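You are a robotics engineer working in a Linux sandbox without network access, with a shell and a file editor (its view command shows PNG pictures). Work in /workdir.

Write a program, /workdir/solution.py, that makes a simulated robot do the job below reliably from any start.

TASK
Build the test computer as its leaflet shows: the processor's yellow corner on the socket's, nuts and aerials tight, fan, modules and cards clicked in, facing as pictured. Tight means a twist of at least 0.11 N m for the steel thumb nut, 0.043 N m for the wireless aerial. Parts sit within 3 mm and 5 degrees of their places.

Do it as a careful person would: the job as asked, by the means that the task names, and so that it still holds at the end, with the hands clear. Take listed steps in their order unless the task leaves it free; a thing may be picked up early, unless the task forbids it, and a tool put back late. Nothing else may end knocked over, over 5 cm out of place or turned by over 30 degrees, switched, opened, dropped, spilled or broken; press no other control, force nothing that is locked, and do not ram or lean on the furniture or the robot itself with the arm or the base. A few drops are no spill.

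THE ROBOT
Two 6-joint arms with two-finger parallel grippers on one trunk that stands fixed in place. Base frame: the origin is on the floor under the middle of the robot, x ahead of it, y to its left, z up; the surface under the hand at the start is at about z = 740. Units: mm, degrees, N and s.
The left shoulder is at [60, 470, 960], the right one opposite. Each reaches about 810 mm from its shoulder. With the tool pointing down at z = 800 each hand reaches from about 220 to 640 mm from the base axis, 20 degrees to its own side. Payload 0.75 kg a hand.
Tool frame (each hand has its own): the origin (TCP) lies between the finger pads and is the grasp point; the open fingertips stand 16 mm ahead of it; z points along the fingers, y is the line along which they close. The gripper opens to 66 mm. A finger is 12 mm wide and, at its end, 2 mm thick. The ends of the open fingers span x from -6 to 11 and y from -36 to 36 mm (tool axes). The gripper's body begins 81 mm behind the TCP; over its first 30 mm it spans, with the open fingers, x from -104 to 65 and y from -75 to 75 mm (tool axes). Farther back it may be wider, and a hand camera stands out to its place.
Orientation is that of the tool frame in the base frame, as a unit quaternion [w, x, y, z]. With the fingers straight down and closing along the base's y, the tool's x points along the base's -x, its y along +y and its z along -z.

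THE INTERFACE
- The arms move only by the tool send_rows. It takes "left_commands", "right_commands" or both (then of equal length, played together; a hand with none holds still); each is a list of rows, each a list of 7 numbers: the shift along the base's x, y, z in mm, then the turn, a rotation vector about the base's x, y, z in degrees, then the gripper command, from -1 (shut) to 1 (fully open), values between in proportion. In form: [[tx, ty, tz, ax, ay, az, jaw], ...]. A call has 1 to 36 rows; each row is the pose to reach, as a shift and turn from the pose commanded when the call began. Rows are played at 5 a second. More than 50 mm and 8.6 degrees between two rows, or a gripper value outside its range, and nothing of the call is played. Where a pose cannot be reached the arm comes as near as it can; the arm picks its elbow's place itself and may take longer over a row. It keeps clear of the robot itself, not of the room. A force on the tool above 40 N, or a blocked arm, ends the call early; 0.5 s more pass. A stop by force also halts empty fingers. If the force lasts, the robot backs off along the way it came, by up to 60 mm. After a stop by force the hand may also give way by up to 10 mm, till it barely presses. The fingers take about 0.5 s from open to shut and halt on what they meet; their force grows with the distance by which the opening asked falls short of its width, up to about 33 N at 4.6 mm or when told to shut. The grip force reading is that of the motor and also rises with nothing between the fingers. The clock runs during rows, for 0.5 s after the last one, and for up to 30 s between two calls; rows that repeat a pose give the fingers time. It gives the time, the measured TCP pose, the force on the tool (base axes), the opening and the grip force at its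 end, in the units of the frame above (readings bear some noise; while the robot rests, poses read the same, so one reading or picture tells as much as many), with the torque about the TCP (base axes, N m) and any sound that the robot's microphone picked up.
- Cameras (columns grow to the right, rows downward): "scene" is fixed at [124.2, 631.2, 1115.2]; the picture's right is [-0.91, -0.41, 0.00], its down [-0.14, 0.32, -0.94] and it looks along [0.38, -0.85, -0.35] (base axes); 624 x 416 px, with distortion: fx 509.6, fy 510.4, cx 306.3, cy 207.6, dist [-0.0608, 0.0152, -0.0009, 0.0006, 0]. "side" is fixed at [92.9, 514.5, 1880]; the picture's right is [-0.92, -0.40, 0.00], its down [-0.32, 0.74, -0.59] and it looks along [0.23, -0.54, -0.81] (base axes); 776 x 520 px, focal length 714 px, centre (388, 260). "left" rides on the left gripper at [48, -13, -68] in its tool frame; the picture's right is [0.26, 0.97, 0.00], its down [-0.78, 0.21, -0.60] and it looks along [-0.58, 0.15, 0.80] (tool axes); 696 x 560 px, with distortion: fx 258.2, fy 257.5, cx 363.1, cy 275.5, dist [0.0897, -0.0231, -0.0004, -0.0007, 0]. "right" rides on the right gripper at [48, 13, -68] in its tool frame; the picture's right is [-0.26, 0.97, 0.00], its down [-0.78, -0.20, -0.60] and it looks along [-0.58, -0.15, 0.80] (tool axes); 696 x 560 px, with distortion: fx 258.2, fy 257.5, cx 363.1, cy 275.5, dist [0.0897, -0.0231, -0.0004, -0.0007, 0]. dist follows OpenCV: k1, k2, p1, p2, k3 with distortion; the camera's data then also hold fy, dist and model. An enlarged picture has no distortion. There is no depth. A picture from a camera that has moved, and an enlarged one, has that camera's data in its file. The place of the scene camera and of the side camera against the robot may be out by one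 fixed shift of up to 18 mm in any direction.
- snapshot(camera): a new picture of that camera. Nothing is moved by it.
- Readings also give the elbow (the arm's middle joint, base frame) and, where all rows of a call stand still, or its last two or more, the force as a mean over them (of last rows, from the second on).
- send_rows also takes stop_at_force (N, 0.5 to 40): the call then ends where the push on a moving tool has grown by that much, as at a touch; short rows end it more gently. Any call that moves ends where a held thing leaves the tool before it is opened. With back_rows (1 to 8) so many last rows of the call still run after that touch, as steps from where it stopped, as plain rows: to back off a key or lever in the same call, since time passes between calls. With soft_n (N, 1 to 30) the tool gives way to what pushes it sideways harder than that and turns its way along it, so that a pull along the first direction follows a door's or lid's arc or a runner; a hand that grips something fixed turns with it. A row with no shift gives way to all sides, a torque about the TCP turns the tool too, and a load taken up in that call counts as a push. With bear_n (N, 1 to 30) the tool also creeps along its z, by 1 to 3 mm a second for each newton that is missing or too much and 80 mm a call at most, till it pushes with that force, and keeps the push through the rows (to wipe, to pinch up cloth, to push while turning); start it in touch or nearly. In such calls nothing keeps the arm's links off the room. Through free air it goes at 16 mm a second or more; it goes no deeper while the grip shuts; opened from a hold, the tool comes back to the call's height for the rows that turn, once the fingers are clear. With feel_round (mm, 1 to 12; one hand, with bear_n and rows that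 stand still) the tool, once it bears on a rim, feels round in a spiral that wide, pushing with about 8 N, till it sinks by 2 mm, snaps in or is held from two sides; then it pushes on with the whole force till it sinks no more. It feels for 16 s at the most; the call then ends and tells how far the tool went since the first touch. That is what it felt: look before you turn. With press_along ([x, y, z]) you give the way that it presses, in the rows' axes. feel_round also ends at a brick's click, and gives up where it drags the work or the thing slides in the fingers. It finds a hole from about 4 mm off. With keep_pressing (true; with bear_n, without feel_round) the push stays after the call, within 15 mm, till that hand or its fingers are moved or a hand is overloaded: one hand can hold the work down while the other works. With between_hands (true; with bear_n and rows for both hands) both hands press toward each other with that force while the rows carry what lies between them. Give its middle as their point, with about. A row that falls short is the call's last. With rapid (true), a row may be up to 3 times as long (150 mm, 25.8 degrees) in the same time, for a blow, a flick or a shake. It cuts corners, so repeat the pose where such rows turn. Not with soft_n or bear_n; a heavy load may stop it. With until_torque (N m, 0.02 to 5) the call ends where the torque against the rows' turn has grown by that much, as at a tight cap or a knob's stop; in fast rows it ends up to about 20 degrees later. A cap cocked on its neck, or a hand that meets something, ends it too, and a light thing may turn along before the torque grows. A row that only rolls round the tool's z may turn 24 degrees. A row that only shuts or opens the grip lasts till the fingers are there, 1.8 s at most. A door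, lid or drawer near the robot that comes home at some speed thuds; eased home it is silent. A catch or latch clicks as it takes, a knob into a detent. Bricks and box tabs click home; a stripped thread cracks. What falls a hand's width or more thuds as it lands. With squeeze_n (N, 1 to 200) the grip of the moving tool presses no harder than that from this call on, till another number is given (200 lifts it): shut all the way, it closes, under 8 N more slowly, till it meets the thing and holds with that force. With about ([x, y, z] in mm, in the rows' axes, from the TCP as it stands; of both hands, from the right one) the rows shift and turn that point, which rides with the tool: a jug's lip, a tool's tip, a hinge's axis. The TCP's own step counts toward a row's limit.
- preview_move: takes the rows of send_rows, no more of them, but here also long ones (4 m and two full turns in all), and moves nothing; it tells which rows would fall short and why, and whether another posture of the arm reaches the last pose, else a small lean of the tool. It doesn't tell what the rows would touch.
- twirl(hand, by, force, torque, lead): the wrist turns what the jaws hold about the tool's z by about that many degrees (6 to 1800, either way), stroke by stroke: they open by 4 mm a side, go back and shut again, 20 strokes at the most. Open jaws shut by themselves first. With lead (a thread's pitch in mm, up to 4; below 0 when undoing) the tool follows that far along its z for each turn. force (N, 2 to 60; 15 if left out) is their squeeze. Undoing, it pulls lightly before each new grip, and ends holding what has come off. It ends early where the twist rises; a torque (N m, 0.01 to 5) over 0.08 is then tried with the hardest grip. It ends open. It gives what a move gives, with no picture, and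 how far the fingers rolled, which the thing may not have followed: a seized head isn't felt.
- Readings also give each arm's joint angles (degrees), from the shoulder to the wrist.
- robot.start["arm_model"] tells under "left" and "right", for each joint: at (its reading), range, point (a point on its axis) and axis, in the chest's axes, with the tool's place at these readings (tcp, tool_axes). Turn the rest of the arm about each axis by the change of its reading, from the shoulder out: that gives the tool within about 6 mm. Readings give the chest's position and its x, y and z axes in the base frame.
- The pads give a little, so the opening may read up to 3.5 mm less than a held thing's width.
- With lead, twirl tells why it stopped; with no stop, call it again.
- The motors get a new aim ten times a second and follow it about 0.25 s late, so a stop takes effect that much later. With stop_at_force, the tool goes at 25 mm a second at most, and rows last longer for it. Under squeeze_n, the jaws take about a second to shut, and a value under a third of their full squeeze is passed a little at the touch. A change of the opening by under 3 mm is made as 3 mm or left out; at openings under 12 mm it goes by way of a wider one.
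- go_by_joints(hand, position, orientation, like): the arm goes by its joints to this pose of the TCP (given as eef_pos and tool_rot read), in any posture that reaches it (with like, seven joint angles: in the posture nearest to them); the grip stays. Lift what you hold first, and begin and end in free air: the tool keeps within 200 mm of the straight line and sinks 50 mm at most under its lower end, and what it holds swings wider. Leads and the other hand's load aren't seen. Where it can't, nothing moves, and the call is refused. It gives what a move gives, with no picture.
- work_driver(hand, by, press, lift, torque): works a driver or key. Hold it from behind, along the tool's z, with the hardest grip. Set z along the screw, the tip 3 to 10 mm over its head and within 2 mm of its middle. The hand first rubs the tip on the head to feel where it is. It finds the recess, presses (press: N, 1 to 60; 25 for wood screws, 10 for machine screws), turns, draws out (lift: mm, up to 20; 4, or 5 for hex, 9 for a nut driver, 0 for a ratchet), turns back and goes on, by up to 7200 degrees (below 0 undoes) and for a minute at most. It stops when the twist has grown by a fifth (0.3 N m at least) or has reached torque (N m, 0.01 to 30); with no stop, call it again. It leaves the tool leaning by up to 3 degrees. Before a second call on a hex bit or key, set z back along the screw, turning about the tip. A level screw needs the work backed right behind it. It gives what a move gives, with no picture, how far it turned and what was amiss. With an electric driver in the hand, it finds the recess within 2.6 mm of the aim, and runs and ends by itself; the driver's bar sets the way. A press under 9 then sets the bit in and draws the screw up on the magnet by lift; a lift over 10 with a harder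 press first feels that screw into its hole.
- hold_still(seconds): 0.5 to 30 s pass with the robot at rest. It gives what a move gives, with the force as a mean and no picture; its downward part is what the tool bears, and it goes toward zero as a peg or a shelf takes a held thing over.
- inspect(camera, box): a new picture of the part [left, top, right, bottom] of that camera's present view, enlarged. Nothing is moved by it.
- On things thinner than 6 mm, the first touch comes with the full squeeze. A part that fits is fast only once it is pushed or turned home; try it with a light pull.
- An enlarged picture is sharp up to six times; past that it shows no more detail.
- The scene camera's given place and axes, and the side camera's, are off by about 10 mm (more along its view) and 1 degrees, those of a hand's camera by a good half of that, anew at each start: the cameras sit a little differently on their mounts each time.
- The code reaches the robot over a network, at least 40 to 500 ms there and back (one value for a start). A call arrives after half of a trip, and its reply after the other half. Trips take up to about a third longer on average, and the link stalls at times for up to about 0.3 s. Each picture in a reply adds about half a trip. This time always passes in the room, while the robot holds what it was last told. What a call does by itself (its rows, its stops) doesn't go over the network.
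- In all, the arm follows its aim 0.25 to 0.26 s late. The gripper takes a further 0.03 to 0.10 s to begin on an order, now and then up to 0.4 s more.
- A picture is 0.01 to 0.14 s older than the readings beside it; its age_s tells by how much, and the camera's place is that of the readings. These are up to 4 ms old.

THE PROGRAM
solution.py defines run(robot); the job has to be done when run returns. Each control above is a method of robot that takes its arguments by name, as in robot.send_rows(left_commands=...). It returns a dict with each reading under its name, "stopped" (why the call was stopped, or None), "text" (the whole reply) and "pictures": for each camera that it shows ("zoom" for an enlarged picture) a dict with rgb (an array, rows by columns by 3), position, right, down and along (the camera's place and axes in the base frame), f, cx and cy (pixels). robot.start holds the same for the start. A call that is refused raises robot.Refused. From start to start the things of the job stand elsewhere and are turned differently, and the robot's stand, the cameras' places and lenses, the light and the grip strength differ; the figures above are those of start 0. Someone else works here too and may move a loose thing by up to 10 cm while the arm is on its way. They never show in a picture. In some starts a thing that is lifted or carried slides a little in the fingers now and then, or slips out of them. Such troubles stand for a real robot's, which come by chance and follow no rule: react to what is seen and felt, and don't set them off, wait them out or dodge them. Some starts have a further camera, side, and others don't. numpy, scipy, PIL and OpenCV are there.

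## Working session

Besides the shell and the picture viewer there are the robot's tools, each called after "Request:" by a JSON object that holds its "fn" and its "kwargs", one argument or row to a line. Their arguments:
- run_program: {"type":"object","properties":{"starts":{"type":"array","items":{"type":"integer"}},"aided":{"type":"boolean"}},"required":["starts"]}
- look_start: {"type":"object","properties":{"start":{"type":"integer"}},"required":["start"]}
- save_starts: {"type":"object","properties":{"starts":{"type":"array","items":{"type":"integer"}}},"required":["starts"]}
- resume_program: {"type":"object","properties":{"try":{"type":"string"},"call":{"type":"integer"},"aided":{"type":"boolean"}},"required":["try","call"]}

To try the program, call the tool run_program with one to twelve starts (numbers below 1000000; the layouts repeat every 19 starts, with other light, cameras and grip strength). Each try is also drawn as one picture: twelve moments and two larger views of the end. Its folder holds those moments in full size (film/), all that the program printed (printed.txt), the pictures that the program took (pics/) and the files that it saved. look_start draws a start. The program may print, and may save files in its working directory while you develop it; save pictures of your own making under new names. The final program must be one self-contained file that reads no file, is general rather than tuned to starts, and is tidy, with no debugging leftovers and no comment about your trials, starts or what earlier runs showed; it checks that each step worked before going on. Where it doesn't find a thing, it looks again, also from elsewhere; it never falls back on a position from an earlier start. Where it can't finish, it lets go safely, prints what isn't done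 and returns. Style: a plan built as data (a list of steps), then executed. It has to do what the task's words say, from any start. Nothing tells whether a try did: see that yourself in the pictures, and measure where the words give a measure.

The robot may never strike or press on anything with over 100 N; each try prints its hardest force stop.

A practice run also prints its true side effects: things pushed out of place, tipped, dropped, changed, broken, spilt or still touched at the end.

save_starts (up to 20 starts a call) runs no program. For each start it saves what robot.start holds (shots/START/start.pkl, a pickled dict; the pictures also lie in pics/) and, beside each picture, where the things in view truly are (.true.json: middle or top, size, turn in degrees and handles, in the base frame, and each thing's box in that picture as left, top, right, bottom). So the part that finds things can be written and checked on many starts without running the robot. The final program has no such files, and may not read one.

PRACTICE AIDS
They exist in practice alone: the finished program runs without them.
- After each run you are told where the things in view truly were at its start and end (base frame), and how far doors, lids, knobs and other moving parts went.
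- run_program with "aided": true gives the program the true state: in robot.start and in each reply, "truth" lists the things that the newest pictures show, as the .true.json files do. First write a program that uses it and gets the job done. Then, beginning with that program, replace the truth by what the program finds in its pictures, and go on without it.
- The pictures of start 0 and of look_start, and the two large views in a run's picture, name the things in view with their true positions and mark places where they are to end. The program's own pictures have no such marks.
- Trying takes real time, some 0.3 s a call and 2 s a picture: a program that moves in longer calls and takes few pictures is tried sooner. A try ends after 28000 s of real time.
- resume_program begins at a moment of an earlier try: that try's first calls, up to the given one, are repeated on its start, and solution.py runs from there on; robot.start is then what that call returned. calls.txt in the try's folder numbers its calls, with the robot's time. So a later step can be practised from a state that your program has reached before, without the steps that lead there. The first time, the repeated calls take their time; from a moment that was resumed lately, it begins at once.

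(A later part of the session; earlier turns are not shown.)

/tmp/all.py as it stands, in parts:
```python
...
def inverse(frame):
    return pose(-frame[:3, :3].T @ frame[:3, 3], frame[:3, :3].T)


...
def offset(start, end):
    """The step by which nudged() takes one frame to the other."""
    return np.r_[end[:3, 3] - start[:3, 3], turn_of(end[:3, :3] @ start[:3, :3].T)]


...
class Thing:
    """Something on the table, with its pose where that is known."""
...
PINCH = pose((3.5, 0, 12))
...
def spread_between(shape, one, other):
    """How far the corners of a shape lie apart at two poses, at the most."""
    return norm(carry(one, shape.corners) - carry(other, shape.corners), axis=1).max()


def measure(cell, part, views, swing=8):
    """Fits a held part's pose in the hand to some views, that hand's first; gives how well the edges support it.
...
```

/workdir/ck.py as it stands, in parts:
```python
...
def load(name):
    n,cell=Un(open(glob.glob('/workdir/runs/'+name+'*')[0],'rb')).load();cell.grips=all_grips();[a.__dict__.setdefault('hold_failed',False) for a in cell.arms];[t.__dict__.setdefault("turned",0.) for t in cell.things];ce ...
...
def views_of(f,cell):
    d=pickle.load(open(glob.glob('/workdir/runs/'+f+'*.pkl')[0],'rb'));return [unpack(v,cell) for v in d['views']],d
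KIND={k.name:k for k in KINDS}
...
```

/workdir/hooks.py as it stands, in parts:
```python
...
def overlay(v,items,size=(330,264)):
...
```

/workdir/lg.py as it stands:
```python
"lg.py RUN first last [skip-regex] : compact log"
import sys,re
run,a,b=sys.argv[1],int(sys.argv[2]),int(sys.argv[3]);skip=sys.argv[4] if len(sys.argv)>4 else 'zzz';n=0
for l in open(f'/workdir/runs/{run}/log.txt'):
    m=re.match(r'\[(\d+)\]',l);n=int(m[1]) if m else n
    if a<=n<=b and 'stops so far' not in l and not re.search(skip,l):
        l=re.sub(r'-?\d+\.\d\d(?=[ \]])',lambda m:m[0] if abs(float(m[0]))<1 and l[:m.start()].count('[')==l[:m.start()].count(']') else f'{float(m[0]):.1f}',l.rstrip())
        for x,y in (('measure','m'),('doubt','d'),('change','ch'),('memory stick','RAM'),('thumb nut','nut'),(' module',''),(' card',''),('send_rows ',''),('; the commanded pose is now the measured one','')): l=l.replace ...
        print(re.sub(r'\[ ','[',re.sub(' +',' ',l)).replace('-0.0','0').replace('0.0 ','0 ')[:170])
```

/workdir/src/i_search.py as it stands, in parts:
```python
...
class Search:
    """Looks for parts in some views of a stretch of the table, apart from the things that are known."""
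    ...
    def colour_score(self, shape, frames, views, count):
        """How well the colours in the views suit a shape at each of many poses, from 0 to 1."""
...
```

```bash
cd /workdir && ./py lg.py 043_start53 170 610 'press|land' | cut -c1-150; ./py lg.py 043_start42 0 600 'find|coarse|take|plan|shut| m ' | grep -c . 
```

```text
[171] >> heard: snap
[177] seat RAM 0.66 [-0.6 0 -0.2 0.2 0.1 -0.3]
[177] STEP 7 orange clicked in sim 409s
[183] find orange 0.57 [45.7 -269.8 15.9] tilt 90.2 moved 0.4 0 twins [0.6 0.5]
[183] plan orange right hand over 0.6s 19.6 R:hand over L:hand over R:set in
[198] shut right gap 44.8 force 33.0
[198] take orange right tilt 3 open 57 sup 0.78 refit [-0.1 -0.6 0.3 -2.2 0.4 -0.1] gap 44.8/46.0 miss [0.2 0.4 0.3 -0.1 0.1 0.1]
[201] m orange sup 0.71 gap 44.8 ch [-0.3 0.2 0.1 -1.6 3.7 0.4] d [0.7]
[201] plan orange right hand over 0.5s 14.8 R:hand over L:hand over R:set in
!! orange clicked in: the orange has slipped from the right hand
[209] find orange 0.12 [-71.9 12.8 51.7] tilt 17.6 moved 57.0 163 twins [0.1 0.1]
[243] coarse orange 0.12
[249] find orange 0.11 [0.2 -339.8 16.9] tilt 93.4 moved 122.4 129 twins [0.1 0.1]
[283] coarse orange 0.14
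[289] find orange 0.28 [-7.2 -403.7 16.8] tilt 8.5 moved 69.9 122 twins [0.3 0.2]
[289] plan orange right set in 0.0s 0.2
[293] take orange right tilt 15 open 29 sup 0.15 refit [0.2 0.2 0.1 -0.1 -0.6 0.3] gap 38.9/9.0 miss [-1.0 -12.9 42.7 0.2 0.6 -0.4]
!! orange clicked in: the orange is not where it was
[299] find orange 0.18 [81.8 -435.0 25.0] tilt 173.4 moved 94.6 165 twins [0.2 0.2]
[333] coarse orange 0.14
[339] find orange 0.14 [6.3 -339.4 18.6] tilt 92.7 moved 152.1 120 twins [0.1 0.1]
[373] coarse orange 0.14
[379] find orange 0.15 [53.8 -354.8 21.2] tilt 67.0 moved 147.8 67 twins [0.1 0.1]
[413] coarse orange 0.13
[419] find orange 0.23 [1.5 -487.0 18.9 ] tilt 15.3 moved 78.4 38 twins [0.2 0.2]
[419] plan orange right set in 0.0s 0.3
[423] take orange right tilt 22 open 29 sup 0.14 refit [0.1 0.2 -0.1 -0.6 -0.7 0.3] gap 38.9/9.0 miss [-7.6 -16.4 40.9 0.6 0.7 -0.5]
!! orange clicked in: the orange is not where it was
[429] find orange 0.11 [46.8 -580.7 16.4] tilt 7.8 moved 104.1 164 twins [0.1 0.1]
[463] coarse orange 0.11
[464] >> heard: thud / stopped in row 7 (right hand): the held thing left the tool; the commanded pose is now the md one
[465] stopped the right arm was stopped in row 7 (right hand): the held thing left the tool; the commanded pose is now the md one
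!! orange clicked in: the right arm was stopped in row 7 (right hand): the held thing left the tool; the commanded pose is now the md one
[471] find orange 0.41 [5.3 -375.5 3.5 ] tilt 90.2 moved 101.9 91 twins [0.4 0.3]
[477] find orange 0.55 [5.6 -375.9 3.4] tilt 90.4 moved 0.5 2 twins [0.6 0.4]
[477] plan orange right hand over 0.6s 19.6 R:hand over L:hand over R:set in
[487] shut right gap 44.8 force 32.7
[487] take orange right tilt 2 open 66 sup 0.78 refit [-0.1 -0.6 0.3 -1.4 -0.1 0.2] gap 44.8/46.0 miss [0.4 0 -0.5 0.1 -0.2 0.0]
[490] m orange sup 0.67 gap 44.8 ch [0.6 0.7 -1.4 0.3 2.7 0.0] d [0.7]
[490] plan orange right hand over 0.5s 14.9 R:hand over L:hand over R:set in
[499] m orange sup 0.71 gap 44.8 ch [2.5 -1.1 2.6 -0.1 0.9 -0.1] d [0.7 0.2]
[501] take orange left tilt 91 open 38 sup 0.00 refit [0.5 2.3 -1.8 -0.8 -0.1 0.5] gap 37.8/28.0 miss [-5.5 41.5 -1.3 0.7 0 -0.6]
!! orange clicked in: the orange is not where it was
[503] plan orange right put down 0.3s 0.7 R:put down
[506] m orange sup 0.69 gap 44.8 ch [-0.2 0.2 -0.7 0 -0.4 0.1] d [0.7]
[517] STEP 8 yellow clicked in sim 1138s
[523] find yellow 0.63 [141.6 -339. 16.5] tilt 98.1 moved 0.9 1 twins [0.6 0.5 ]
[523] plan yellow right hand over 0.6s 16.5 R:hand over L:hand over R:set in
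[549] shut right gap 38.9 force 33.0
[549] take yellow right tilt 10 open 60 sup 0.77 refit [0.3 -0.1 0.2 0.7 0.8 0.5] gap 38.9/40 miss [-1.6 -0.1 -2.4 0 0.1 0.2]
[552] m yellow sup 0.68 gap 38.9 ch [-0.1 -0.1 -0.3 -0.7 -0.1 0.2] d [0.7]
[552] plan yellow right hand over 0.5s 13.9 R:hand over L:hand over R:set in
[559] m yellow sup 0.68 gap 38.9 ch [1.1 0.2 3.5 0.8 0.6 -0.2] d [0.2 0.2]
[563] m yellow sup 0.68 gap 38.9 ch [-0.1 0.2 0.3 0.5 0 -0.1] d [0.3 0.2]
[575] shut left gap 52.7 force 33.4
[575] take yellow left tilt 70 open 64 sup 0.76 refit [-1.6 4.0 -1.3 -1.8 0 1.4] gap 52.7/54.0 miss [-0.6 0.1 -0.2 0.1 0.2 -0.2 ]
[579] m yellow sup 0.57 gap 52.7 ch [1.6 -0.1 13.1 -0.3 23.8 -0.1] d [0.2]
[581] m yellow sup 0.57 gap 52.7 ch [-0.3 0 1.2 0.1 0.3 0.1] d [0.2]
[581] plan yellow left hand over 0.4s 7.1 L:hand over R:set in
[590] m yellow sup 0.49 gap 52.7 ch [3.5 0.3 -6.8 -0.1 2.8 0.1] d [0.1 0.7 ]
[594] m yellow sup 0.49 gap 52.7 ch [-0.1 -0.1 -0.2 0.1 -0.1 0] d [0.1 0.7 ]
[606] take yellow right tilt 78 open 24 sup 0.54 refit [-0.4 7.4 -0.3 2.1 -0.1 -1.0] gap 23.8/14.0 miss [-9.2 -33.1 6.5 0.1 -0.2 1.6]
!! yellow clicked in: the right hand did not get hold of the yellow
[606] plan yellow left hand over 0.4s 7.5 L:hand over R:set in
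123
```

```bash
cd /workdir && cat > ins.py <<'EOF'
"ins.py RUN...: insertion attempts in short"
import sys,re
for run in sys.argv[1:]:
    out=[];cur=None
    for l in open(f'runs/{run}/log.txt'):
        if 'STEP' in l: name=l.split('STEP')[1].split()[0]
        if 'set_in' in l: cur=[f"{name}:{l.split()[0]}{l.split()[2][0]}{float(l.split()[4]):.0f}"];out.append(cur)
        elif cur is not None:
            if ' land ' in l: cur.append('|')
            m=re.search(r'press (\d+) (\d+)N \[\s*(\S+)\s+(\S+)\s+(\S+)\s*\]',l)
            if m: cur.append(('~' if int(m[1])>10 else '')+f"{m[2]}:{float(m[5]):.1f}")
            if 'snap' in l: cur.append('SNAP')
            if 'bear' in l: cur.append('feel')
            if 'board slid' in l: cur.append('slid')
            if ' seat ' in l and len(cur)>1 or l.startswith('!!') : cur.append('X' if l.startswith('!!') else 'ok');cur=None
    print(run)
    for c in out: print('  ',' '.join(c))
EOF
./py ins.py 043_start42 043_start53
```

```text
043_start42
   5:[108]l49 | 0:5.6 2:4.6 4:3.6 8:0.9 12:-1.3 SNAP 16:-4.5 10:-3.3 ok
   6:[228]l41 | 0:6.2 2:4.3 4:2.5 8:-0.4 SNAP 12:-3.3 7:-1.7 ok
   7:[274]r1 slid | 0:6.9 2:5.6 0:5.5 2:5.4 4:5.6 8:5.4 12:4.3 SNAP 16:0.4 10:0.3 ok
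   8:[364]r10 | 4:3.7 8:2.4 SNAP 12:-0.4 7:-0.6 ok
   9:[422]l21 | 0:5.3 0:5.1 2:4.8 4:4.2 8:2.6 SNAP 12:-0.1 7:0.4 slid ok
   10:[466]r9 | 0:6.5 0:6.2 2:5.1 0:5.1 2:4.9 4:4.9 SNAP 8:1.4 5:1.3 ok
043_start53
   5:[106]l49 | 0:6.0 2:5.1 0:5.2 2:4.7 4:3.1 8:2.1 12:0.0 SNAP 16:-1.6 10:-0.7 ok
   6:[153]r9 | 0:5.4 2:4.7 4:4.2 8:2.9 SNAP 12:-0.6 7:-0.5 ok
   8:[635]r31 | 0:6.0 0:5.8 2:5.2 4:4.2 8:3.7 12:3.4 16:3.3 20:3.5 24:2.4 14:2.0 | 0:6.2 2:5.2 0:5.1 2:4.9 4:4.7 8:4.2 12:3.9 16:3.8 20:3.7 24:3.4 28:2.7 17:3.9 slid | 0:5.4 2:5.0 4:4.8 8:4.4 12:3.9 16:3.8 20:3.6 24:3.4 28:0.3 17:-0.9 slid | 0:5.5 2:4.5 SNAP feel feel ok
   9:[781]l1 | 0:5.7 2:5.3 4:5.0 8:4.3 SNAP 12:0.3 7:0.4 ok
   10:[821]r10 | 0:5.4 2:4.9 4:3.4 SNAP 8:0.3 5:0.1 ok
```

```bash
cd /workdir && cat sh.py | head -20; ./py sh.py 043_start53 486 640 'hand|take'
```

```text
"contact sheet of dbg pictures: sh.py rundir [first last] [width]"
import sys,glob,cv2,numpy as np
d=sorted(glob.glob('/workdir/runs/'+sys.argv[1]+'*'))[-1];a,b=(int(sys.argv[2]),int(sys.argv[3])) if len(sys.argv)>3 else (0,9999);pat=sys.argv[4] if len(sys.argv)>4 else ''
ims=[cv2.imread(f) for f in sorted(glob.glob(d+f'/dbg/*{pat}*.jpg')) if a<=int(f.split('/')[-1][:4])<=b]
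tiles=[im[:,i:i+330] for im in ims for i in range(0,im.shape[1],330)];n=4 if len(tiles)<=16 else 6
tiles+=[np.zeros_like(tiles[0])]*(-len(tiles)%n);o=np.vstack([np.hstack(tiles[i:i+n]) for i in range(0,len(tiles),n)])
if n>4:o=cv2.resize(o,None,fx=.75,fy=.75,interpolation=cv2.INTER_AREA)
cv2.imwrite('/tmp/a.png',o);print(d,len(tiles))Traceback (most recent call last):
  File "/workdir/sh.py", line 6, in <module>
    tiles+=[np.zeros_like(tiles[0])]*(-len(tiles)%n);o=np.vstack([np.hstack(tiles[i:i+n]) for i in range(0,len(tiles),n)])
                          ~~~~~^^^
IndexError: list index out of range
```

View /tmp/a.png

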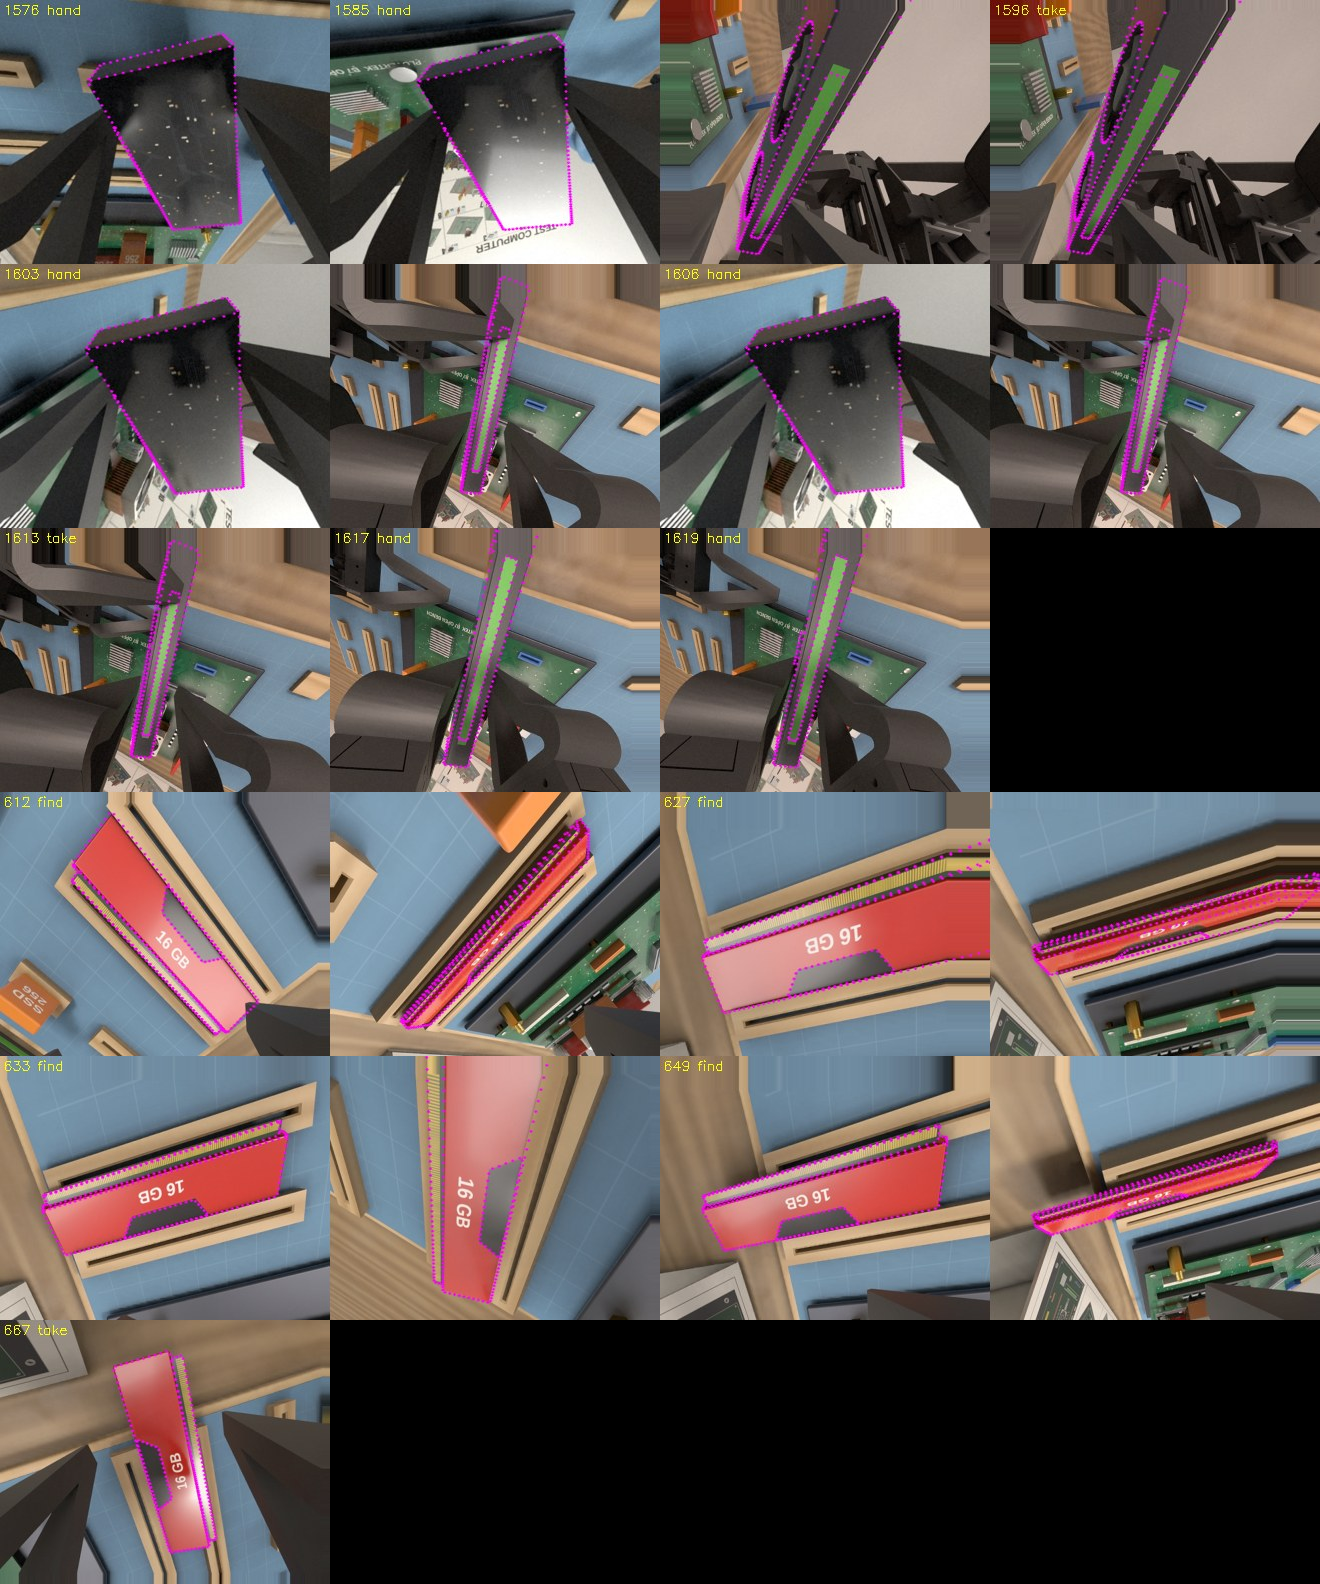

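```bash
cd /workdir && ./py sh.py 043_start53 486 634 '_[ht]a'
```

```text
/workdir/runs/043_start53 30
```

View /tmp/a.png

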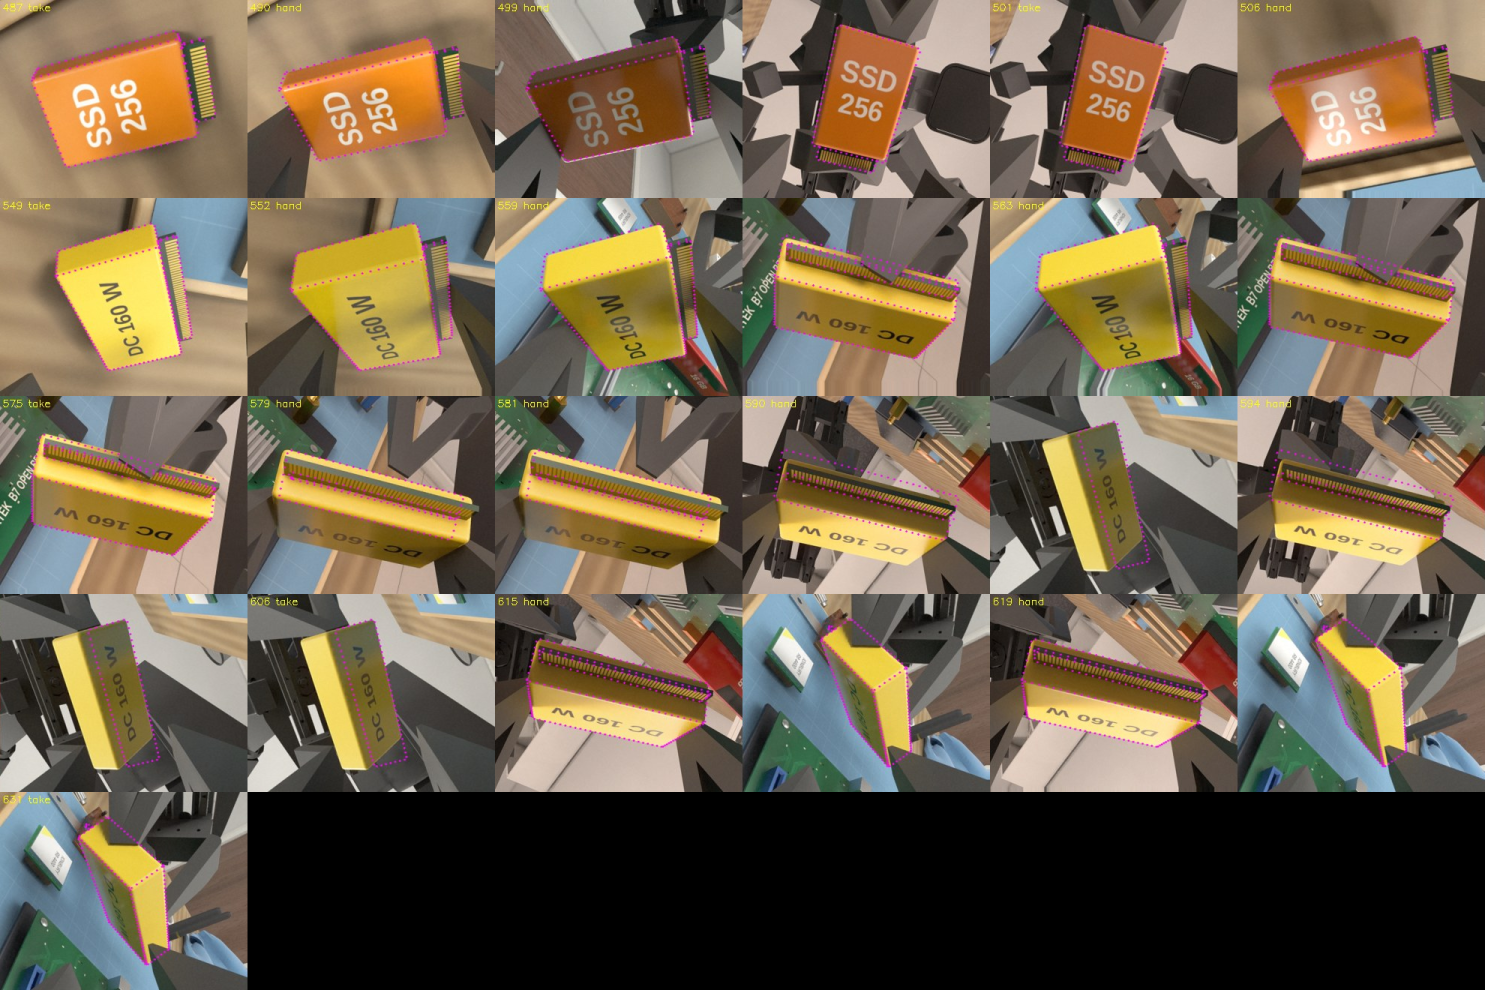

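```bash
cd /workdir && ./py lg.py 043_start53 606 640 'press|land' | cut -c1-150; cat tmeasure.py; cat src/d_fit.py src/g_hand.py src/c_view.py
```

```text
[606] take yellow right tilt 78 open 24 sup 0.54 refit [-0.4 7.4 -0.3 2.1 -0.1 -1.0] gap 23.8/14.0 miss [-9.2 -33.1 6.5 0.1 -0.2 1.6]
!! yellow clicked in: the right hand did not get hold of the yellow
[606] plan yellow left hand over 0.4s 7.5 L:hand over R:set in
[615] m yellow sup 0.67 gap 52.7 ch [-1.8 0.2 -5.0 0.2 -25.9 -0.2] d [0.1 0.2]
[619] m yellow sup 0.64 gap 52.7 ch [-0.1 0 0. 0.1 -0.1 0.0] d [0.1 0.2]
[631] shut right gap 12.8 force 33.0
[631] take yellow right tilt 52 open 24 sup 0.69 refit [0 -2.9 -3.6 -23.2 -6.6 10.4] gap 12.8/14.0 miss [0.7 -0.2 0.4 0 -0.4 0]
[635] m yellow sup 0.65 gap 12.8 ch [0.2 0.3 -0.4 0 0.9 0.1] d [0.7]
[635] plan yellow right set in 0.0s 0.4
[635] set_in right tilt 30.900000000000006
"replay saved in-hand measurements with made-up slides: tmeasure.py rundir first last [kind]"
from ck import *
import time,ck
run=sys.argv[1];cell=load(run+'/ck_');rows=[]
for f in sorted(glob.glob(f'runs/{run}/dbg/*_hand.pkl')):
    if not int(sys.argv[2])<=int(f[-13:-9])<=int(sys.argv[3]): continue
    line=[]
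    for _ in (0,):
      out=[];ref=None;t0=time.time();rng=np.random.default_rng(1)
      for k in range(3):
        vs,d=views_of(f[5:-4],cell);arm=vs[0].arm;kind=KIND[d['kind']]
        part=Thing(kind.name,kind.shape,d['tool']@d['in_hand'],kind)
        class A: pass
        a=A();a.local=np.eye(4);a.tool=d['tool'];a.grip=d['grip'];a.in_hand=d['in_hand'] if k==0 else PINCH@nudged(np.eye(4),rng.normal(size=6)*[3,0,4,0,6,0])@inverse(PINCH)@ref
        part.holder=a;vs[0].arm=a;ck.hiders=lambda c,p:d['others']
        s=measure(cell,part,vs)
        if k==0: ref=a.in_hand;out.append(f'{s:.2f} {offset(np.eye(4),inverse(PINCH)@ref@d["grip"]@PINCH)[[0,2,4]].round(1)}');X=part.frame
        else: out.append(f'{spread_between(kind.shape,ref,a.in_hand):.1f}')
      line+=out+['|']
    rows.append(([v.close or v for v in (vs*2)[:2]],kind.shape,X))
    print(f[-13:-9],d['kind'][:8],len(vs),*line)
show(rows[:2],(600,480))
from c_view import *


def trust(shift, angle):
    """Information matrix of a pose that is known to so many millimetres and degrees."""
    return np.diag(1 / np.r_[np.broadcast_to(shift, 3), np.broadcast_to(angle, 3)] ** 2.0)


def scatter_about(place, shift, angle):
    """Covariance, at the origin, of a pose that is known to so many millimetres and degrees at a place."""
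    return about(place) @ np.linalg.inv(trust(shift, angle)) @ about(place).T


def fit(shape, frame, views, spreads=(3, 2, 1.2, 0.7, 0.4), prior=None, others=()):
    """Moves a shape till its edges lie on those in the views; gives the pose and how well the edges support it.

    Each view may see the shape shifted by about its doubt, and by a hundredth of the distance along its line of sight.
    """
    aim, belief = prior or (frame, trust(30, 30))
    rays = [0.01 * (frame[:3, 3] - view.camera[:3, 3]) for view in views]
    belief = block_diag(belief, *[np.linalg.inv(view.doubt ** 2 * np.eye(3) + np.outer(ray, ray))
                                  for view, ray in zip(views, rays)])
    support, slips = 0.0, np.zeros((len(views), 3))
    for spread in spreads:
        found = [Edges(view, shape, shifted(frame, slip), 2.5 * spread, others) for view, slip in zip(views, slips)]
        for _ in range(3 if any(edges.count for edges in found) else 0):
            information, pull, worths = belief.copy(), belief @ np.r_[offset(frame, aim), -slips.ravel()], []
            for index, edges in enumerate(found):
                if edges.count:
                    way, worth, slopes = edges.match(shifted(frame, slips[index]), spread)
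                    noise = max(0.5, 0.35 * spread * edges.scale)
                    weight = edges.weights * worth / (noise ** 2 + way ** 2) * 0.3
                    slopes = np.c_[slopes, np.kron(np.eye(len(views))[index], slopes[:, :3])]
                    information += slopes.T @ (slopes * weight[:, None])
                    pull += slopes.T @ (weight * way)
                    worths.append(worth * edges.rarity)
            step = np.linalg.solve(information, pull)
            frame, slips = nudged(frame, step[:6]), slips + step[6:].reshape(-1, 3)
            support = np.concatenate(worths).mean()
    return frame, support
from f_parts import *


# ---------------------------------------------------------------- the gripper

OPEN, TIP, PAD_X = 66.0, 16.0, 3.0

# Cuts through a finger: z, then its span in x and, from the inside of its tip, in y.
FINGER = np.array([(16, -1.4, 8.4, 0, 2), (0, -7, 11.3, 1.6, 9.3), (-25, -16, 16.4, 4.2, 20.3), (-33, -19, 29, 5, 24),
                   (-46, -24, 33, 6.2, 25), (-58, -28, 32, 7, 25), (-80, -26, 27, 8, 28)], float)
FINGER_EDGES = np.array([(-1.5, -0.1, 15.8, -23.9, 6.15, -46.1), (8.35, 2.3, 15.6, 16.5, 20.2, -25.05),
                         (2.48, 1.7, -0.5, -14.72, 6.48, -48.06), (1.5, 1.83, 0.7, 6.24, 4.23, -23.4),
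                         (8.9, 0.48, 13.2, 15.6, 4.46, -22.35)]).reshape(-1, 2, 3)


def finger_cut(z):
    return [np.interp(-z, -FINGER[:, 0], FINGER[:, column]) for column in range(1, 5)]


def finger_balls():
    """Balls (middle and radius) that fill one finger."""
    balls, z = [], TIP - 1.2
    while z > -80:
        left, right, inner, outer = finger_cut(z)
        radius = (outer - inner) / 2
        count = int(np.ceil((right - left - 2 * radius) / (1.5 * radius))) + 1
        balls += [(x, inner + radius, z, 1.05 * radius) for x in np.linspace(left + radius, right - radius, count)]
        z -= 1.5 * radius
    return np.array(balls)


FINGER_BALLS = finger_balls()
BODY_BALLS = np.array([(x, y, -101, 27) for x in (-16, 11) for y in (-53, -18, 18, 53)]
                      + [(x, y, -116, 29) for x in (-58, -94) for y in (-6, 6)]
                      + [(0, 0, z, 37) for z in (-140, -172, -204)] + [(38, 0, -105, 17)], float)


def hand_balls(sign, gap):
    """Balls that fill a gripper, in its tool frame."""
    finger = FINGER_BALLS + [0, gap / 2, 0, 0]
    return np.vstack([finger, finger * [1, -1, 1, 1], BODY_BALLS, [(56, 13 * sign, -86, 22)]])


def coarse_hand(gap):
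    """A few balls that hold a gripper."""
    finger = ((3.5, 1, 12, 6), (2, 5, 2, 9), (1, 9, -13, 13), (4, 14, -34, 22), (3, 16, -60, 28))
    return np.array([(x, side * (y + gap / 2), z, radius) for x, y, z, radius in finger for side in (-1, 1)]
                    + [(-2, -38, -101, 42), (-2, 38, -101, 42), (-76, 0, -116, 46), (52, 0, -92, 36), (0, 0, -170, 50)])


class Fingers:
    """The straight edges of the open fingers, to be fitted like a shape."""
    spacing = 2

    def __init__(self, gap):
        lines = np.vstack([(FINGER_EDGES + [0, gap / 2, 0]) * [1, side, 1] for side in (-1, 1)])
        counts = (norm(lines[:, 1] - lines[:, 0], axis=1) / self.spacing).astype(int)
        self.points = np.vstack([np.linspace(*line, count) for line, count in zip(lines, counts)])
        self.along = np.repeat(unit(lines[:, 1] - lines[:, 0]), counts, 0)

    def outline(self, eye):
        return self.points, self.along, np.ones(len(self.points), bool)


def mask_fingers(view, tool, gap, margin=0.7):
    """Marks the pixels that the fingers of a gripper cover."""
    to_camera = inverse(view.camera) @ tool
    share = np.linspace(0, 1, 7)[:, None, None]
    for side in (-1, 1):
        cuts = np.array([[(x, side * (y + gap / 2), z + margin) for x in (left - margin, right + margin)
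                          for y in (inner - margin, outer + margin)] for z, left, right, inner, outer in FINGER])
        for one, other in zip(cuts, cuts[1:]):
            corners = one + share * (other - one)
            local = carry(to_camera, (corners + share[:, None] * (corners[:, [2, 3, 0, 1]] - corners)).reshape(-1, 3))
            local = local[local[:, 2] > 3]
            if len(local) > 2:
                cv2.fillConvexPoly(view.free, cv2.convexHull(view.pixels(local).astype(np.int32)), 0)
from b_shape import *


# ---------------------------------------------------------------- pictures and fitting

def sample(image, pixels):
    pixels = np.asarray(pixels, np.float32)
    flat = pixels.reshape(-1, 2)
    padded = np.resize(flat, (len(flat) // 256 + 1, 256, 2))
    values = cv2.remap(image, padded, None, cv2.INTER_LINEAR, borderMode=cv2.BORDER_REPLICATE)
    return values.reshape(-1, *image.shape[2:])[:len(flat)].reshape(*pixels.shape[:-1], *image.shape[2:])


def stroke_scores(strokes, pixels, tangents):
    """What View.strokes holds at some pixels, for edges that run along the tangents."""
    way = np.round(np.arctan2(tangents[..., 1], tangents[..., 0]) * 8 / np.pi).astype(int) % 8
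    columns, rows = np.moveaxis(np.clip(pixels + 0.5, 0, np.array(strokes.shape[:0:-1]) - 1).astype(int), -1, 0)
    return strokes[way, rows, columns]


class View:
    """A picture with its lens, the pose of its camera and the pixels that the fingers leave free."""

    def __init__(self, picture, camera):
        self.camera = camera
        self.rgb = picture["rgb"]
        self.focal = np.array([picture["f"], picture.get("fy", picture["f"])], float)
        self.centre = np.array([picture["cx"], picture["cy"]], float)
        self.lens = np.array(picture.get("dist", np.zeros(5)), float)
        self.size = np.array(self.rgb.shape[1::-1])
        self.free = np.ones(self.rgb.shape[:2], np.float32)
        self.smooth = cv2.GaussianBlur(self.rgb.astype(np.float32), (0, 0), 0.7)
        self.mat, self.materials, self.close, self.doubt = None, None, None, 0.05

    def pixels(self, local):
        """Pixels of points that are given in the camera's frame."""
        depth = np.maximum(local[..., 2], 1e-3)
        x, y = local[..., 0] / depth, local[..., 1] / depth
        if self.lens.any():
            k1, k2, p1, p2, k3 = self.lens
            r = np.minimum(x * x + y * y, 3.2)
            grow = 1 + r * (k1 + r * (k2 + r * k3))
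            x, y = (x * grow + 2 * p1 * x * y + p2 * (r + 2 * x * x), y * grow + p1 * (r + 2 * y * y) + 2 * p2 * x * y)
        return np.clip(np.stack([x, y], -1) * self.focal + self.centre, -1e4, 1e4)

    def project(self, points):
        return self.pixels(carry(inverse(self.camera), points))

    def rays(self, pixels):
        """Directions, in the world, in which pixels look."""
        flat = (np.asarray(pixels, float).reshape(-1, 2) - self.centre) / self.focal
        guess = flat.copy()
        for _ in range(12 if self.lens.any() else 0):
            guess += 0.9 * (flat - (self.pixels(np.c_[guess, np.ones(len(guess))]) - self.centre) / self.focal)
        return unit(np.c_[guess, np.ones(len(guess))]) @ self.camera[:3, :3].T

    def on_level(self, pixels, level):
        rays = self.rays(pixels)
        return self.camera[:3, 3] + rays * ((level - self.camera[2, 3]) / np.minimum(rays[:, 2], -1e-3))[:, None]

    def shows(self, pixels, border=3):
        inside = ((pixels >= border) & (pixels < self.size - 1 - border)).all(-1)
        return inside & (sample(self.free, pixels) > 0.9) if inside.any() else inside

    def sharpest(self, point):
        """The enlarged picture that goes with this one, if it shows a point; else this one."""
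        if self.close is None:
            return self
        return self.close if (np.abs(self.close.project(point) / self.close.size - 0.5) < 0.4).all() else self

    def strokes(self, reach):
        """For each of eight directions, how much of an edge runs that way within reach of each pixel."""
        shade = np.log(self.smooth + 12)
        right, down = cv2.Sobel(shade, -1, 1, 0, scale=1 / 8), cv2.Sobel(shade, -1, 0, 1, scale=1 / 8)
        rr, rd, dd = (right * right).mean(2), (right * down).mean(2), (down * down).mean(2)
        maps = []
        for angle in np.arange(8) * np.pi / 8:
            along = np.abs(rr * np.cos(angle) ** 2 + rd * np.sin(2 * angle) + dd * np.sin(angle) ** 2)
            rise = np.maximum(np.sqrt(np.abs(rr + dd - along)) - 1.5 * np.sqrt(along) - 0.005, 0).astype(np.float32)
            wide = cv2.dilate(rise / (rise + 0.03) * self.free, np.ones((2 * reach + 1, 2 * reach + 1)))
            maps.append(cv2.GaussianBlur(wide, (0, 0), 0.7 * reach))
        return np.stack(maps)

    def slopes(self, frame, points):
        """Pixels of a frame's points, and how they move as the frame is nudged."""
        to_camera = inverse(self.camera)
        lever = points @ frame[:3, :3].T
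        local = carry(to_camera, lever + frame[:3, 3])
        pixels = self.pixels(local)
        by_shift = np.stack([self.pixels(local + 0.01 * axis) - pixels for axis in to_camera[:3, :3].T], -1) / 0.01
        return pixels, np.concatenate([by_shift, np.radians(np.cross(lever[:, None], by_shift))], -1)


class Edges:
    """The steps in brightness or colour that lie across a shape's edges in one view."""

    def __init__(self, view, shape, frame, reach, others=()):
        eye = view.camera[:3, 3]
        points, along, rim = shape.outline(carry(inverse(frame), eye))
        world = carry(frame, points)
        pixels = view.project(world)
        tangent = view.project(world + 0.1 * along @ frame[:3, :3].T) - pixels
        scale = view.focal[0] / norm(world - eye, axis=1)
        keep = view.shows(pixels) & (norm(tangent, axis=1) > 0.025 * scale)
        for solids, place in others:
            if keep.any():
                back = inverse(place)
                keep[keep] = ~hides(solids, carry(back, eye), carry(back, world[keep]))
        self.view, self.points, self.rim, self.pixels = view, points[keep], rim[keep], pixels[keep]
        self.count = keep.sum()
        if not self.count:
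            return
        self.scale = np.median(scale[keep])
        tangent = unit(tangent[keep])
        self.normals = tangent[:, ::-1] * [1, -1]
        self.rarity = self._rarity(tangent)
        self.weights = self._uncrowded(tangent) * self.rarity
        span = np.ceil(np.clip(reach * self.scale, 2, 60)) + 2
        steps = np.arange(-span, span + 0.1, 0.5)
        line = self.pixels[:, None] + steps[:, None] * self.normals[:, None]
        wide = np.clip(0.3 * shape.spacing * self.scale, 0.7, 2.5)
        profile = sum(sample(view.smooth, line + side * wide * tangent[:, None]) for side in (-1, 0, 1)) / 3
        rise = np.sqrt(((profile[:, 3:] - profile[:, :-3]) ** 2).mean(2))
        before, here, after = rise[:, :-2], rise[:, 1:-1], rise[:, 2:]
        peak = (here > before) & (here >= after) & view.shows(line[:, 2:-3], 1)
        self.places = steps[2:-3] + 0.25 + 0.25 * (before - after) / np.minimum(before + after - 2 * here, -1e-6)
        contrast = np.maximum(here - 1.2, 0) / (2.5 + 0.03 * profile[:, 2:-3].mean(2))
        self.strength = peak * contrast / (1 + contrast)

    def _rarity(self, tangent):
        """More weight for edges that run a way that few others do, such as the ends of a long thing."""
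        squares = (tangent @ tangent[::1 + self.count // 80].T) ** 2
        rarity = ((squares ** 4).mean(1) + 0.01) ** -0.65
        return rarity / rarity.mean()

    def _uncrowded(self, tangent):
        """Less weight for edges that run too close beside each other to be told apart."""
        weights = np.ones(self.count)
        one, other = cKDTree(self.pixels).query_pairs(6, output_type="ndarray").T
        across = np.abs(((self.pixels[one] - self.pixels[other]) * self.normals[one]).sum(1))
        close = (across > 0.6) & (across < 3) & (np.abs((tangent[one] * tangent[other]).sum(1)) > 0.97)
        weights[one[close]] = weights[other[close]] = 0.25
        return weights

    def match(self, frame, spread):
        """For each edge point: the way to its likeliest step, that step's worth, and the point's slopes."""
        pixels, slopes = self.view.slopes(frame, self.points)
        way = self.places - ((pixels - self.pixels) * self.normals).sum(1, keepdims=True)
        worth = self.strength * np.exp(-0.5 * (way / max(spread * self.scale, 0.9)) ** 2)
        best = np.arange(self.count), worth.argmax(1)
        return way[best], worth[best], (slopes * self.normals[..., None]).sum(1)
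```

```bash
cd /workdir && cat > t_.py <<'EOF'
from ck import *
import ck
run='043_start53';cell=load(run+'/ck_');rows=[]
for n in ('0579',):
    vs,d=views_of(f'{run}/dbg/{n}_hand',cell);kind=KIND[d['kind']]
    part=Thing(kind.name,kind.shape,d['tool']@d['in_hand'],kind)
    class A: pass
    a=A();a.local=np.eye(4);a.tool=d['tool'];a.grip=d['grip'];a.in_hand=d['in_hand']
    part.holder=a;vs[0].arm=a;ck.hiders=lambda c,p:d['others']
    X0=part.frame;f0=ck.fit;res=[]
    sharp=[v.close or v for v in vs];S=Search(sharp,[],[],(0,0),(5,5))
    def f(*k):
        r=f0(*k);res.append(r);print(offset(np.eye(4),inverse(PINCH)@inverse(a.tool)@r[0]@inverse(d['in_hand'])@PINCH),round(r[1],2),S.colour_score(kind.shape,r[0][None],sharp,900).round(2),round(spread_between(kind.shape,r[0],X0),1));return r
    ck.fit=f
    s=measure(cell,part,vs)
    rows=[([sharp[0]],kind.shape,X) for X in (X0,res[0][0],part.frame)]
Image.fromarray(np.hstack([overlay(r[0][0],[(r[1],r[2])],(600,480)) for r in rows])).save('/tmp/a.png')
EOF
./py t_.py; cat src/i_search.py | sed -n 1,135p
```

```text
[ 0.25 -0.08 -0.41  1.45  0.01  1.1 ] 0.6 [0.47] 1.5
[ 1.64 -0.12 12.96 -0.3  23.6  -0.08] 0.57 [0.57] 19.8
[ 0.27  0.13  0.06  0.39 -0.99  0.15] 0.58 [0.47] 0.8
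[ 0.61 -0.37 -0.46  0.37 -0.57  0.21] 0.59 [0.48] 1.1
[-0.47  0.04  1.36 -0.18 -1.72 -0.05] 0.49 [0.47] 2.2
[-5.65 -0.08 10.45  0.11 -5.04  0.14] 0.42 [0.45] 13.6
[-5.19 -0.29  9.54  0.24 -4.14  0.18] 0.42 [0.4] 12.3
[ 1.64 -0.11 12.99 -0.34 23.64 -0.11] 0.57 [0.58] 19.8
[ 2.32 -0.03  9.18 -0.01 21.48  0.13] 0.47 [0.53] 15.7
[ 1.65 -0.09 13.01 -0.32 23.66 -0.08] 0.57 [0.58] 19.8
[ 2.85  0.02  6.36 -0.42 19.98 -0.1 ] 0.46 [0.55] 13.1
[ 1.59 -0.1  13.33 -0.32 23.85 -0.08] 0.57 [0.58] 20.2
[ 1.64 -0.12 13.01 -0.36 23.64 -0.12] 0.57 [0.58] 19.8
[ 1.6  -0.08 13.27 -0.31 23.82 -0.07] 0.57 [0.57] 20.1
[ 2.41 -0.5   8.   -0.62 20.53 -0.27] 0.5 [0.55] 14.7
[ 2.87  0.2   6.62 -0.01 20.27  0.13] 0.51 [0.58] 13.3
[ 2.44 -0.51  7.93 -0.61 20.53 -0.26] 0.49 [0.55] 14.6
[ 1.64 -0.14 12.95 -0.33 23.59 -0.1 ] 0.57 [0.58] 19.8
[ 2.31 -0.04  9.21  0.04 21.48  0.15] 0.47 [0.54] 15.7
[ 1.65 -0.08 13.08 -0.28 23.73 -0.06] 0.57 [0.58] 19.9
[ 2.85  0.02  6.38 -0.45 19.99 -0.11] 0.46 [0.55] 13.2
[ 1.64 -0.08 13.14 -0.28 23.78 -0.06] 0.57 [0.58] 20.0
from h_sight import *


# ---------------------------------------------------------------- finding the parts

# Log of red and of blue over green, log brightness against the mat, and log roughness: means, then spreads.
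BACKDROP = np.array([(-0.31, 0.20, 0.0, -3.9, 0.05, 0.04, 0.22, 0.5), (-0.38, 0.25, -0.45, -3.5, 0.09, 0.06, 0.3, 0.6),
                     (0.15, -0.25, -0.06, -3.9, 0.06, 0.05, 0.2, 0.4), (0.19, -0.30, -0.5, -3.4, 0.07, 0.08, 0.3, 0.5)])
MATERIALS = {"copper": (0.43, -0.37, -0.6, -1.9, 0.16, 0.15, 0.55, 0.8),
             "dark": (-0.03, 0.03, -0.85, -2.9, 0.1, 0.09, 0.42, 0.75),
             "steel": (0, -0.02, 0.05, -2.3, 0.11, 0.1, 0.45, 0.6),
             "white": (0, 0, 0.5, -2.9, 0.07, 0.06, 0.3, 0.85),
             "red": (1.04, -0.05, -1.1, -2.7, 0.38, 0.17, 0.45, 0.7),
             "orange": (0.46, -0.58, 0, -3.1, 0.12, 0.22, 0.3, 0.65),
             "yellow": (0.08, -1.23, 0.4, -3.1, 0.07, 0.33, 0.35, 0.85),
             "blue": (-0.6, 0.53, -0.5, -3.2, 0.22, 0.08, 0.35, 0.6),
             "lime": (-0.58, -0.55, 0.5, -2.6, 0.13, 0.22, 0.3, 0.6),
             "gold": (0.04, -0.5, -0.2, -2.0, 0.07, 0.2, 0.35, 0.5),
             "green": (-0.55, -0.11, -0.6, -2.9, 0.16, 0.12, 0.4, 0.8)}
NAMES = list(MATERIALS)


def mat_colour(views):
    x, y = np.meshgrid(np.arange(-150, 125, 12), np.r_[-335:-150:12, 160:340:12])
    points, colours = np.c_[x.ravel(), y.ravel(), np.full(x.size, MAT)], []
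    for view in views:
        pixels = view.project(points)
        colours.append(sample(view.smooth, pixels)[view.shows(pixels) & (norm(points - view.camera[:3, 3], axis=1) < 400)])
    return np.median(np.vstack(colours), 0)


def likeness(view):
    """For every second pixel and each material, how likely the pixel shows it; below zero where nothing is seen."""
    if view.materials is None:
        shade = np.log(view.smooth[::2, ::2] + 8) - np.log(view.mat + 8)
        raw = np.log(view.rgb[..., 1] + np.float32(8))
        rough = cv2.GaussianBlur(np.abs(raw - cv2.GaussianBlur(raw, (0, 0), 1.2)), (0, 0), 1.5)[::2, ::2]
        traits = np.dstack([shade[..., 0] - shade[..., 1] - 0.29, shade[..., 2] - shade[..., 1] + 0.19, shade[..., 1],
                            np.log(rough + 0.01)]).astype(np.float32)
        chances = np.dstack([(1 + (((traits - row[:4]) / row[4:]) ** 2).sum(2) / 8) ** -6 / row[4:].prod()
                             for row in np.vstack([list(MATERIALS.values()), BACKDROP]).astype(np.float32)])
        own, rest = chances[..., :len(NAMES)], chances[..., len(NAMES):].sum(2, keepdims=True)
        view.materials = (own / (0.75 * own + 0.25 * own.sum(2, keepdims=True) + rest + 0.5)).astype(np.float16)
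        view.materials[view.free[::2, ::2] < 0.5] = -1
        view.materials[[0, -1]] = view.materials[:, [0, -1]] = -1
    return view.materials


def nearest_views(views, point, count):
    """The views that show a point best."""
    around = point + 12 * np.vstack([np.eye(3), -np.eye(3)])
    worth = [view.shows(view.project(around)).mean() ** 2 * view.focal[0] / norm(view.camera[:3, 3] - point)
             * (unit(view.camera[:3, 3] - point)[2] + 0.6) for view in views]
    return [views[index] for index in np.argsort(worth)[::-1][:count] if worth[index] > 0.3 * max(worth)]


class Search:
    """Looks for parts in some views of a stretch of the table, apart from the things that are known."""

    def __init__(self, views, known, veiled, low=(-215, -470), high=(260, 470)):
        self.views, self.known, self.strokes = views, list(known), {}
        self.veils = {view: (likeness(view)[..., 0] >= 0).astype(np.float32) for view in views}
        for shape, frame, share in veiled:
            self.veil(shape, frame, share)
        self.grid = np.stack(np.meshgrid(*[np.arange(a, b, 5.0) for a, b in zip(low, high)], [8, 20, 34, 52],
                                         indexing="ij"), -1)
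        self.cells = {view: self.cells_of(view, self.grid) for view in views}
        self.nearness = {view: (250 / norm(self.grid - view.camera[:3, 3], axis=-1).astype(np.float32)) ** 4 for view in views}

    def veil(self, shape, frame, share=0.0):
        """Lets the colours count only by a share where a thing shows."""
        for view, veil in self.veils.items():
            local = carry(inverse(view.camera) @ frame, shape.skin)
            local = local[local[:, 2] > 0.35 * norm(local, axis=1)]
            if len(local) > 2:
                hull = cv2.convexHull((view.pixels(local) / 2).astype(np.int32))
                np.minimum(veil, cv2.fillConvexPoly(np.ones_like(veil), hull, share), out=veil)

    def take(self, shape, frame):
        self.known.append((shape, frame))
        self.veil(shape, frame)

    def cells_of(self, view, points):
        height, width = self.veils[view].shape
        columns, rows = np.moveaxis((view.project(points) / 2 + 0.5).astype(np.int32), -1, 0)
        return np.clip(rows, 0, height - 1) * width + np.clip(columns, 0, width - 1)

    def materials(self, view, cells, which):
        """How likely some cells of a view show some materials, and which of the cells count."""
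        share = self.veils[view].ravel()[cells]
        return likeness(view).reshape(-1, len(NAMES))[cells, which] * share, share > 0

    def colour_score(self, shape, frames, views, count):
        """How well the colours in the views suit a shape at each of many poses, from 0 to 1."""
        some = np.nonzero(shape.colours != "")[0]
        some = some[pick_some(count, len(some))]
        which = [NAMES.index(colour) for colour in shape.colours[some]]
        turned = np.swapaxes(frames[:, :3, :3], 1, 2)
        points, normals = shape.points[some] @ turned + frames[:, None, :3, 3], shape.normals[some] @ turned
        total, weights = 0, np.full(len(frames), 1e-9)
        for view in views:
            values, seen = self.materials(view, self.cells_of(view, points), which)
            weight = np.maximum((unit(view.camera[:3, 3] - points) * normals).sum(2), 0) * np.where(seen, 1, 0.25)
            total, weights = total + (weight * np.where(seen, values, 0.15)).sum(1), weights + weight.sum(1)
        return total / weights

    def edge_score(self, shape, frames, views, count):
        """How well the edges in the views suit a shape at each of many poses, from 0 to 1."""
        lines = np.vstack([shape.edges] + [line for line, _ in shape.flanks] * 2)
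        radii = np.concatenate([np.zeros(len(shape.edges))] + [side * radii for side in (-1, 1) for _, radii in shape.flanks])
        some = pick_some(count, len(lines))
        points, along, one, other = lines[some].transpose(1, 0, 2)[:, None] @ np.swapaxes(frames[:, :3, :3], 1, 2)
        total, weights = 0, np.full(len(frames), 1e-9)
        for view in views:
            if view not in self.strokes:
                scale = view.focal[0] / norm(view.camera[:3, 3] - frames[0, :3, 3])
                self.strokes[view] = view.strokes(int(np.clip(scale, 2, 5))).astype(np.float16)
            ray = view.camera[:3, 3] - points - frames[:, None, :3, 3]
            spots = points + frames[:, None, :3, 3] + radii[some, None] * unit(np.cross(along, ray))
            pixels = view.project(spots)
            weight = (np.maximum((one * ray).sum(2), (other * ray).sum(2)) > 0) | (radii[some] != 0)
            values = stroke_scores(self.strokes[view], pixels, view.project(spots + along) - pixels)
            total = total + (weight * np.where(view.shows(pixels), values, 0.2)).sum(1)
            weights = weights + weight.sum(1)
        return total / weights

    def rest_score(self, shape, frames):
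        """Near 1 for poses in which a shape neither floats nor stands in the table or in known things."""
        points = carry_balls(frames, shape.feet)[..., :3]
        gap = points[..., 2].copy()
        for other, frame in self.known:
            local = carry(inverse(frame), points)
            near = ((local > other.low - 10) & (local < other.high + 10)).all(-1)
            gap[near] = np.minimum(gap[near], depth_in(other.solids, local[near]).min(1))
        return 1 / (1 + np.maximum(np.abs(gap.min(1)) - 1.2, 0) / 9)
```

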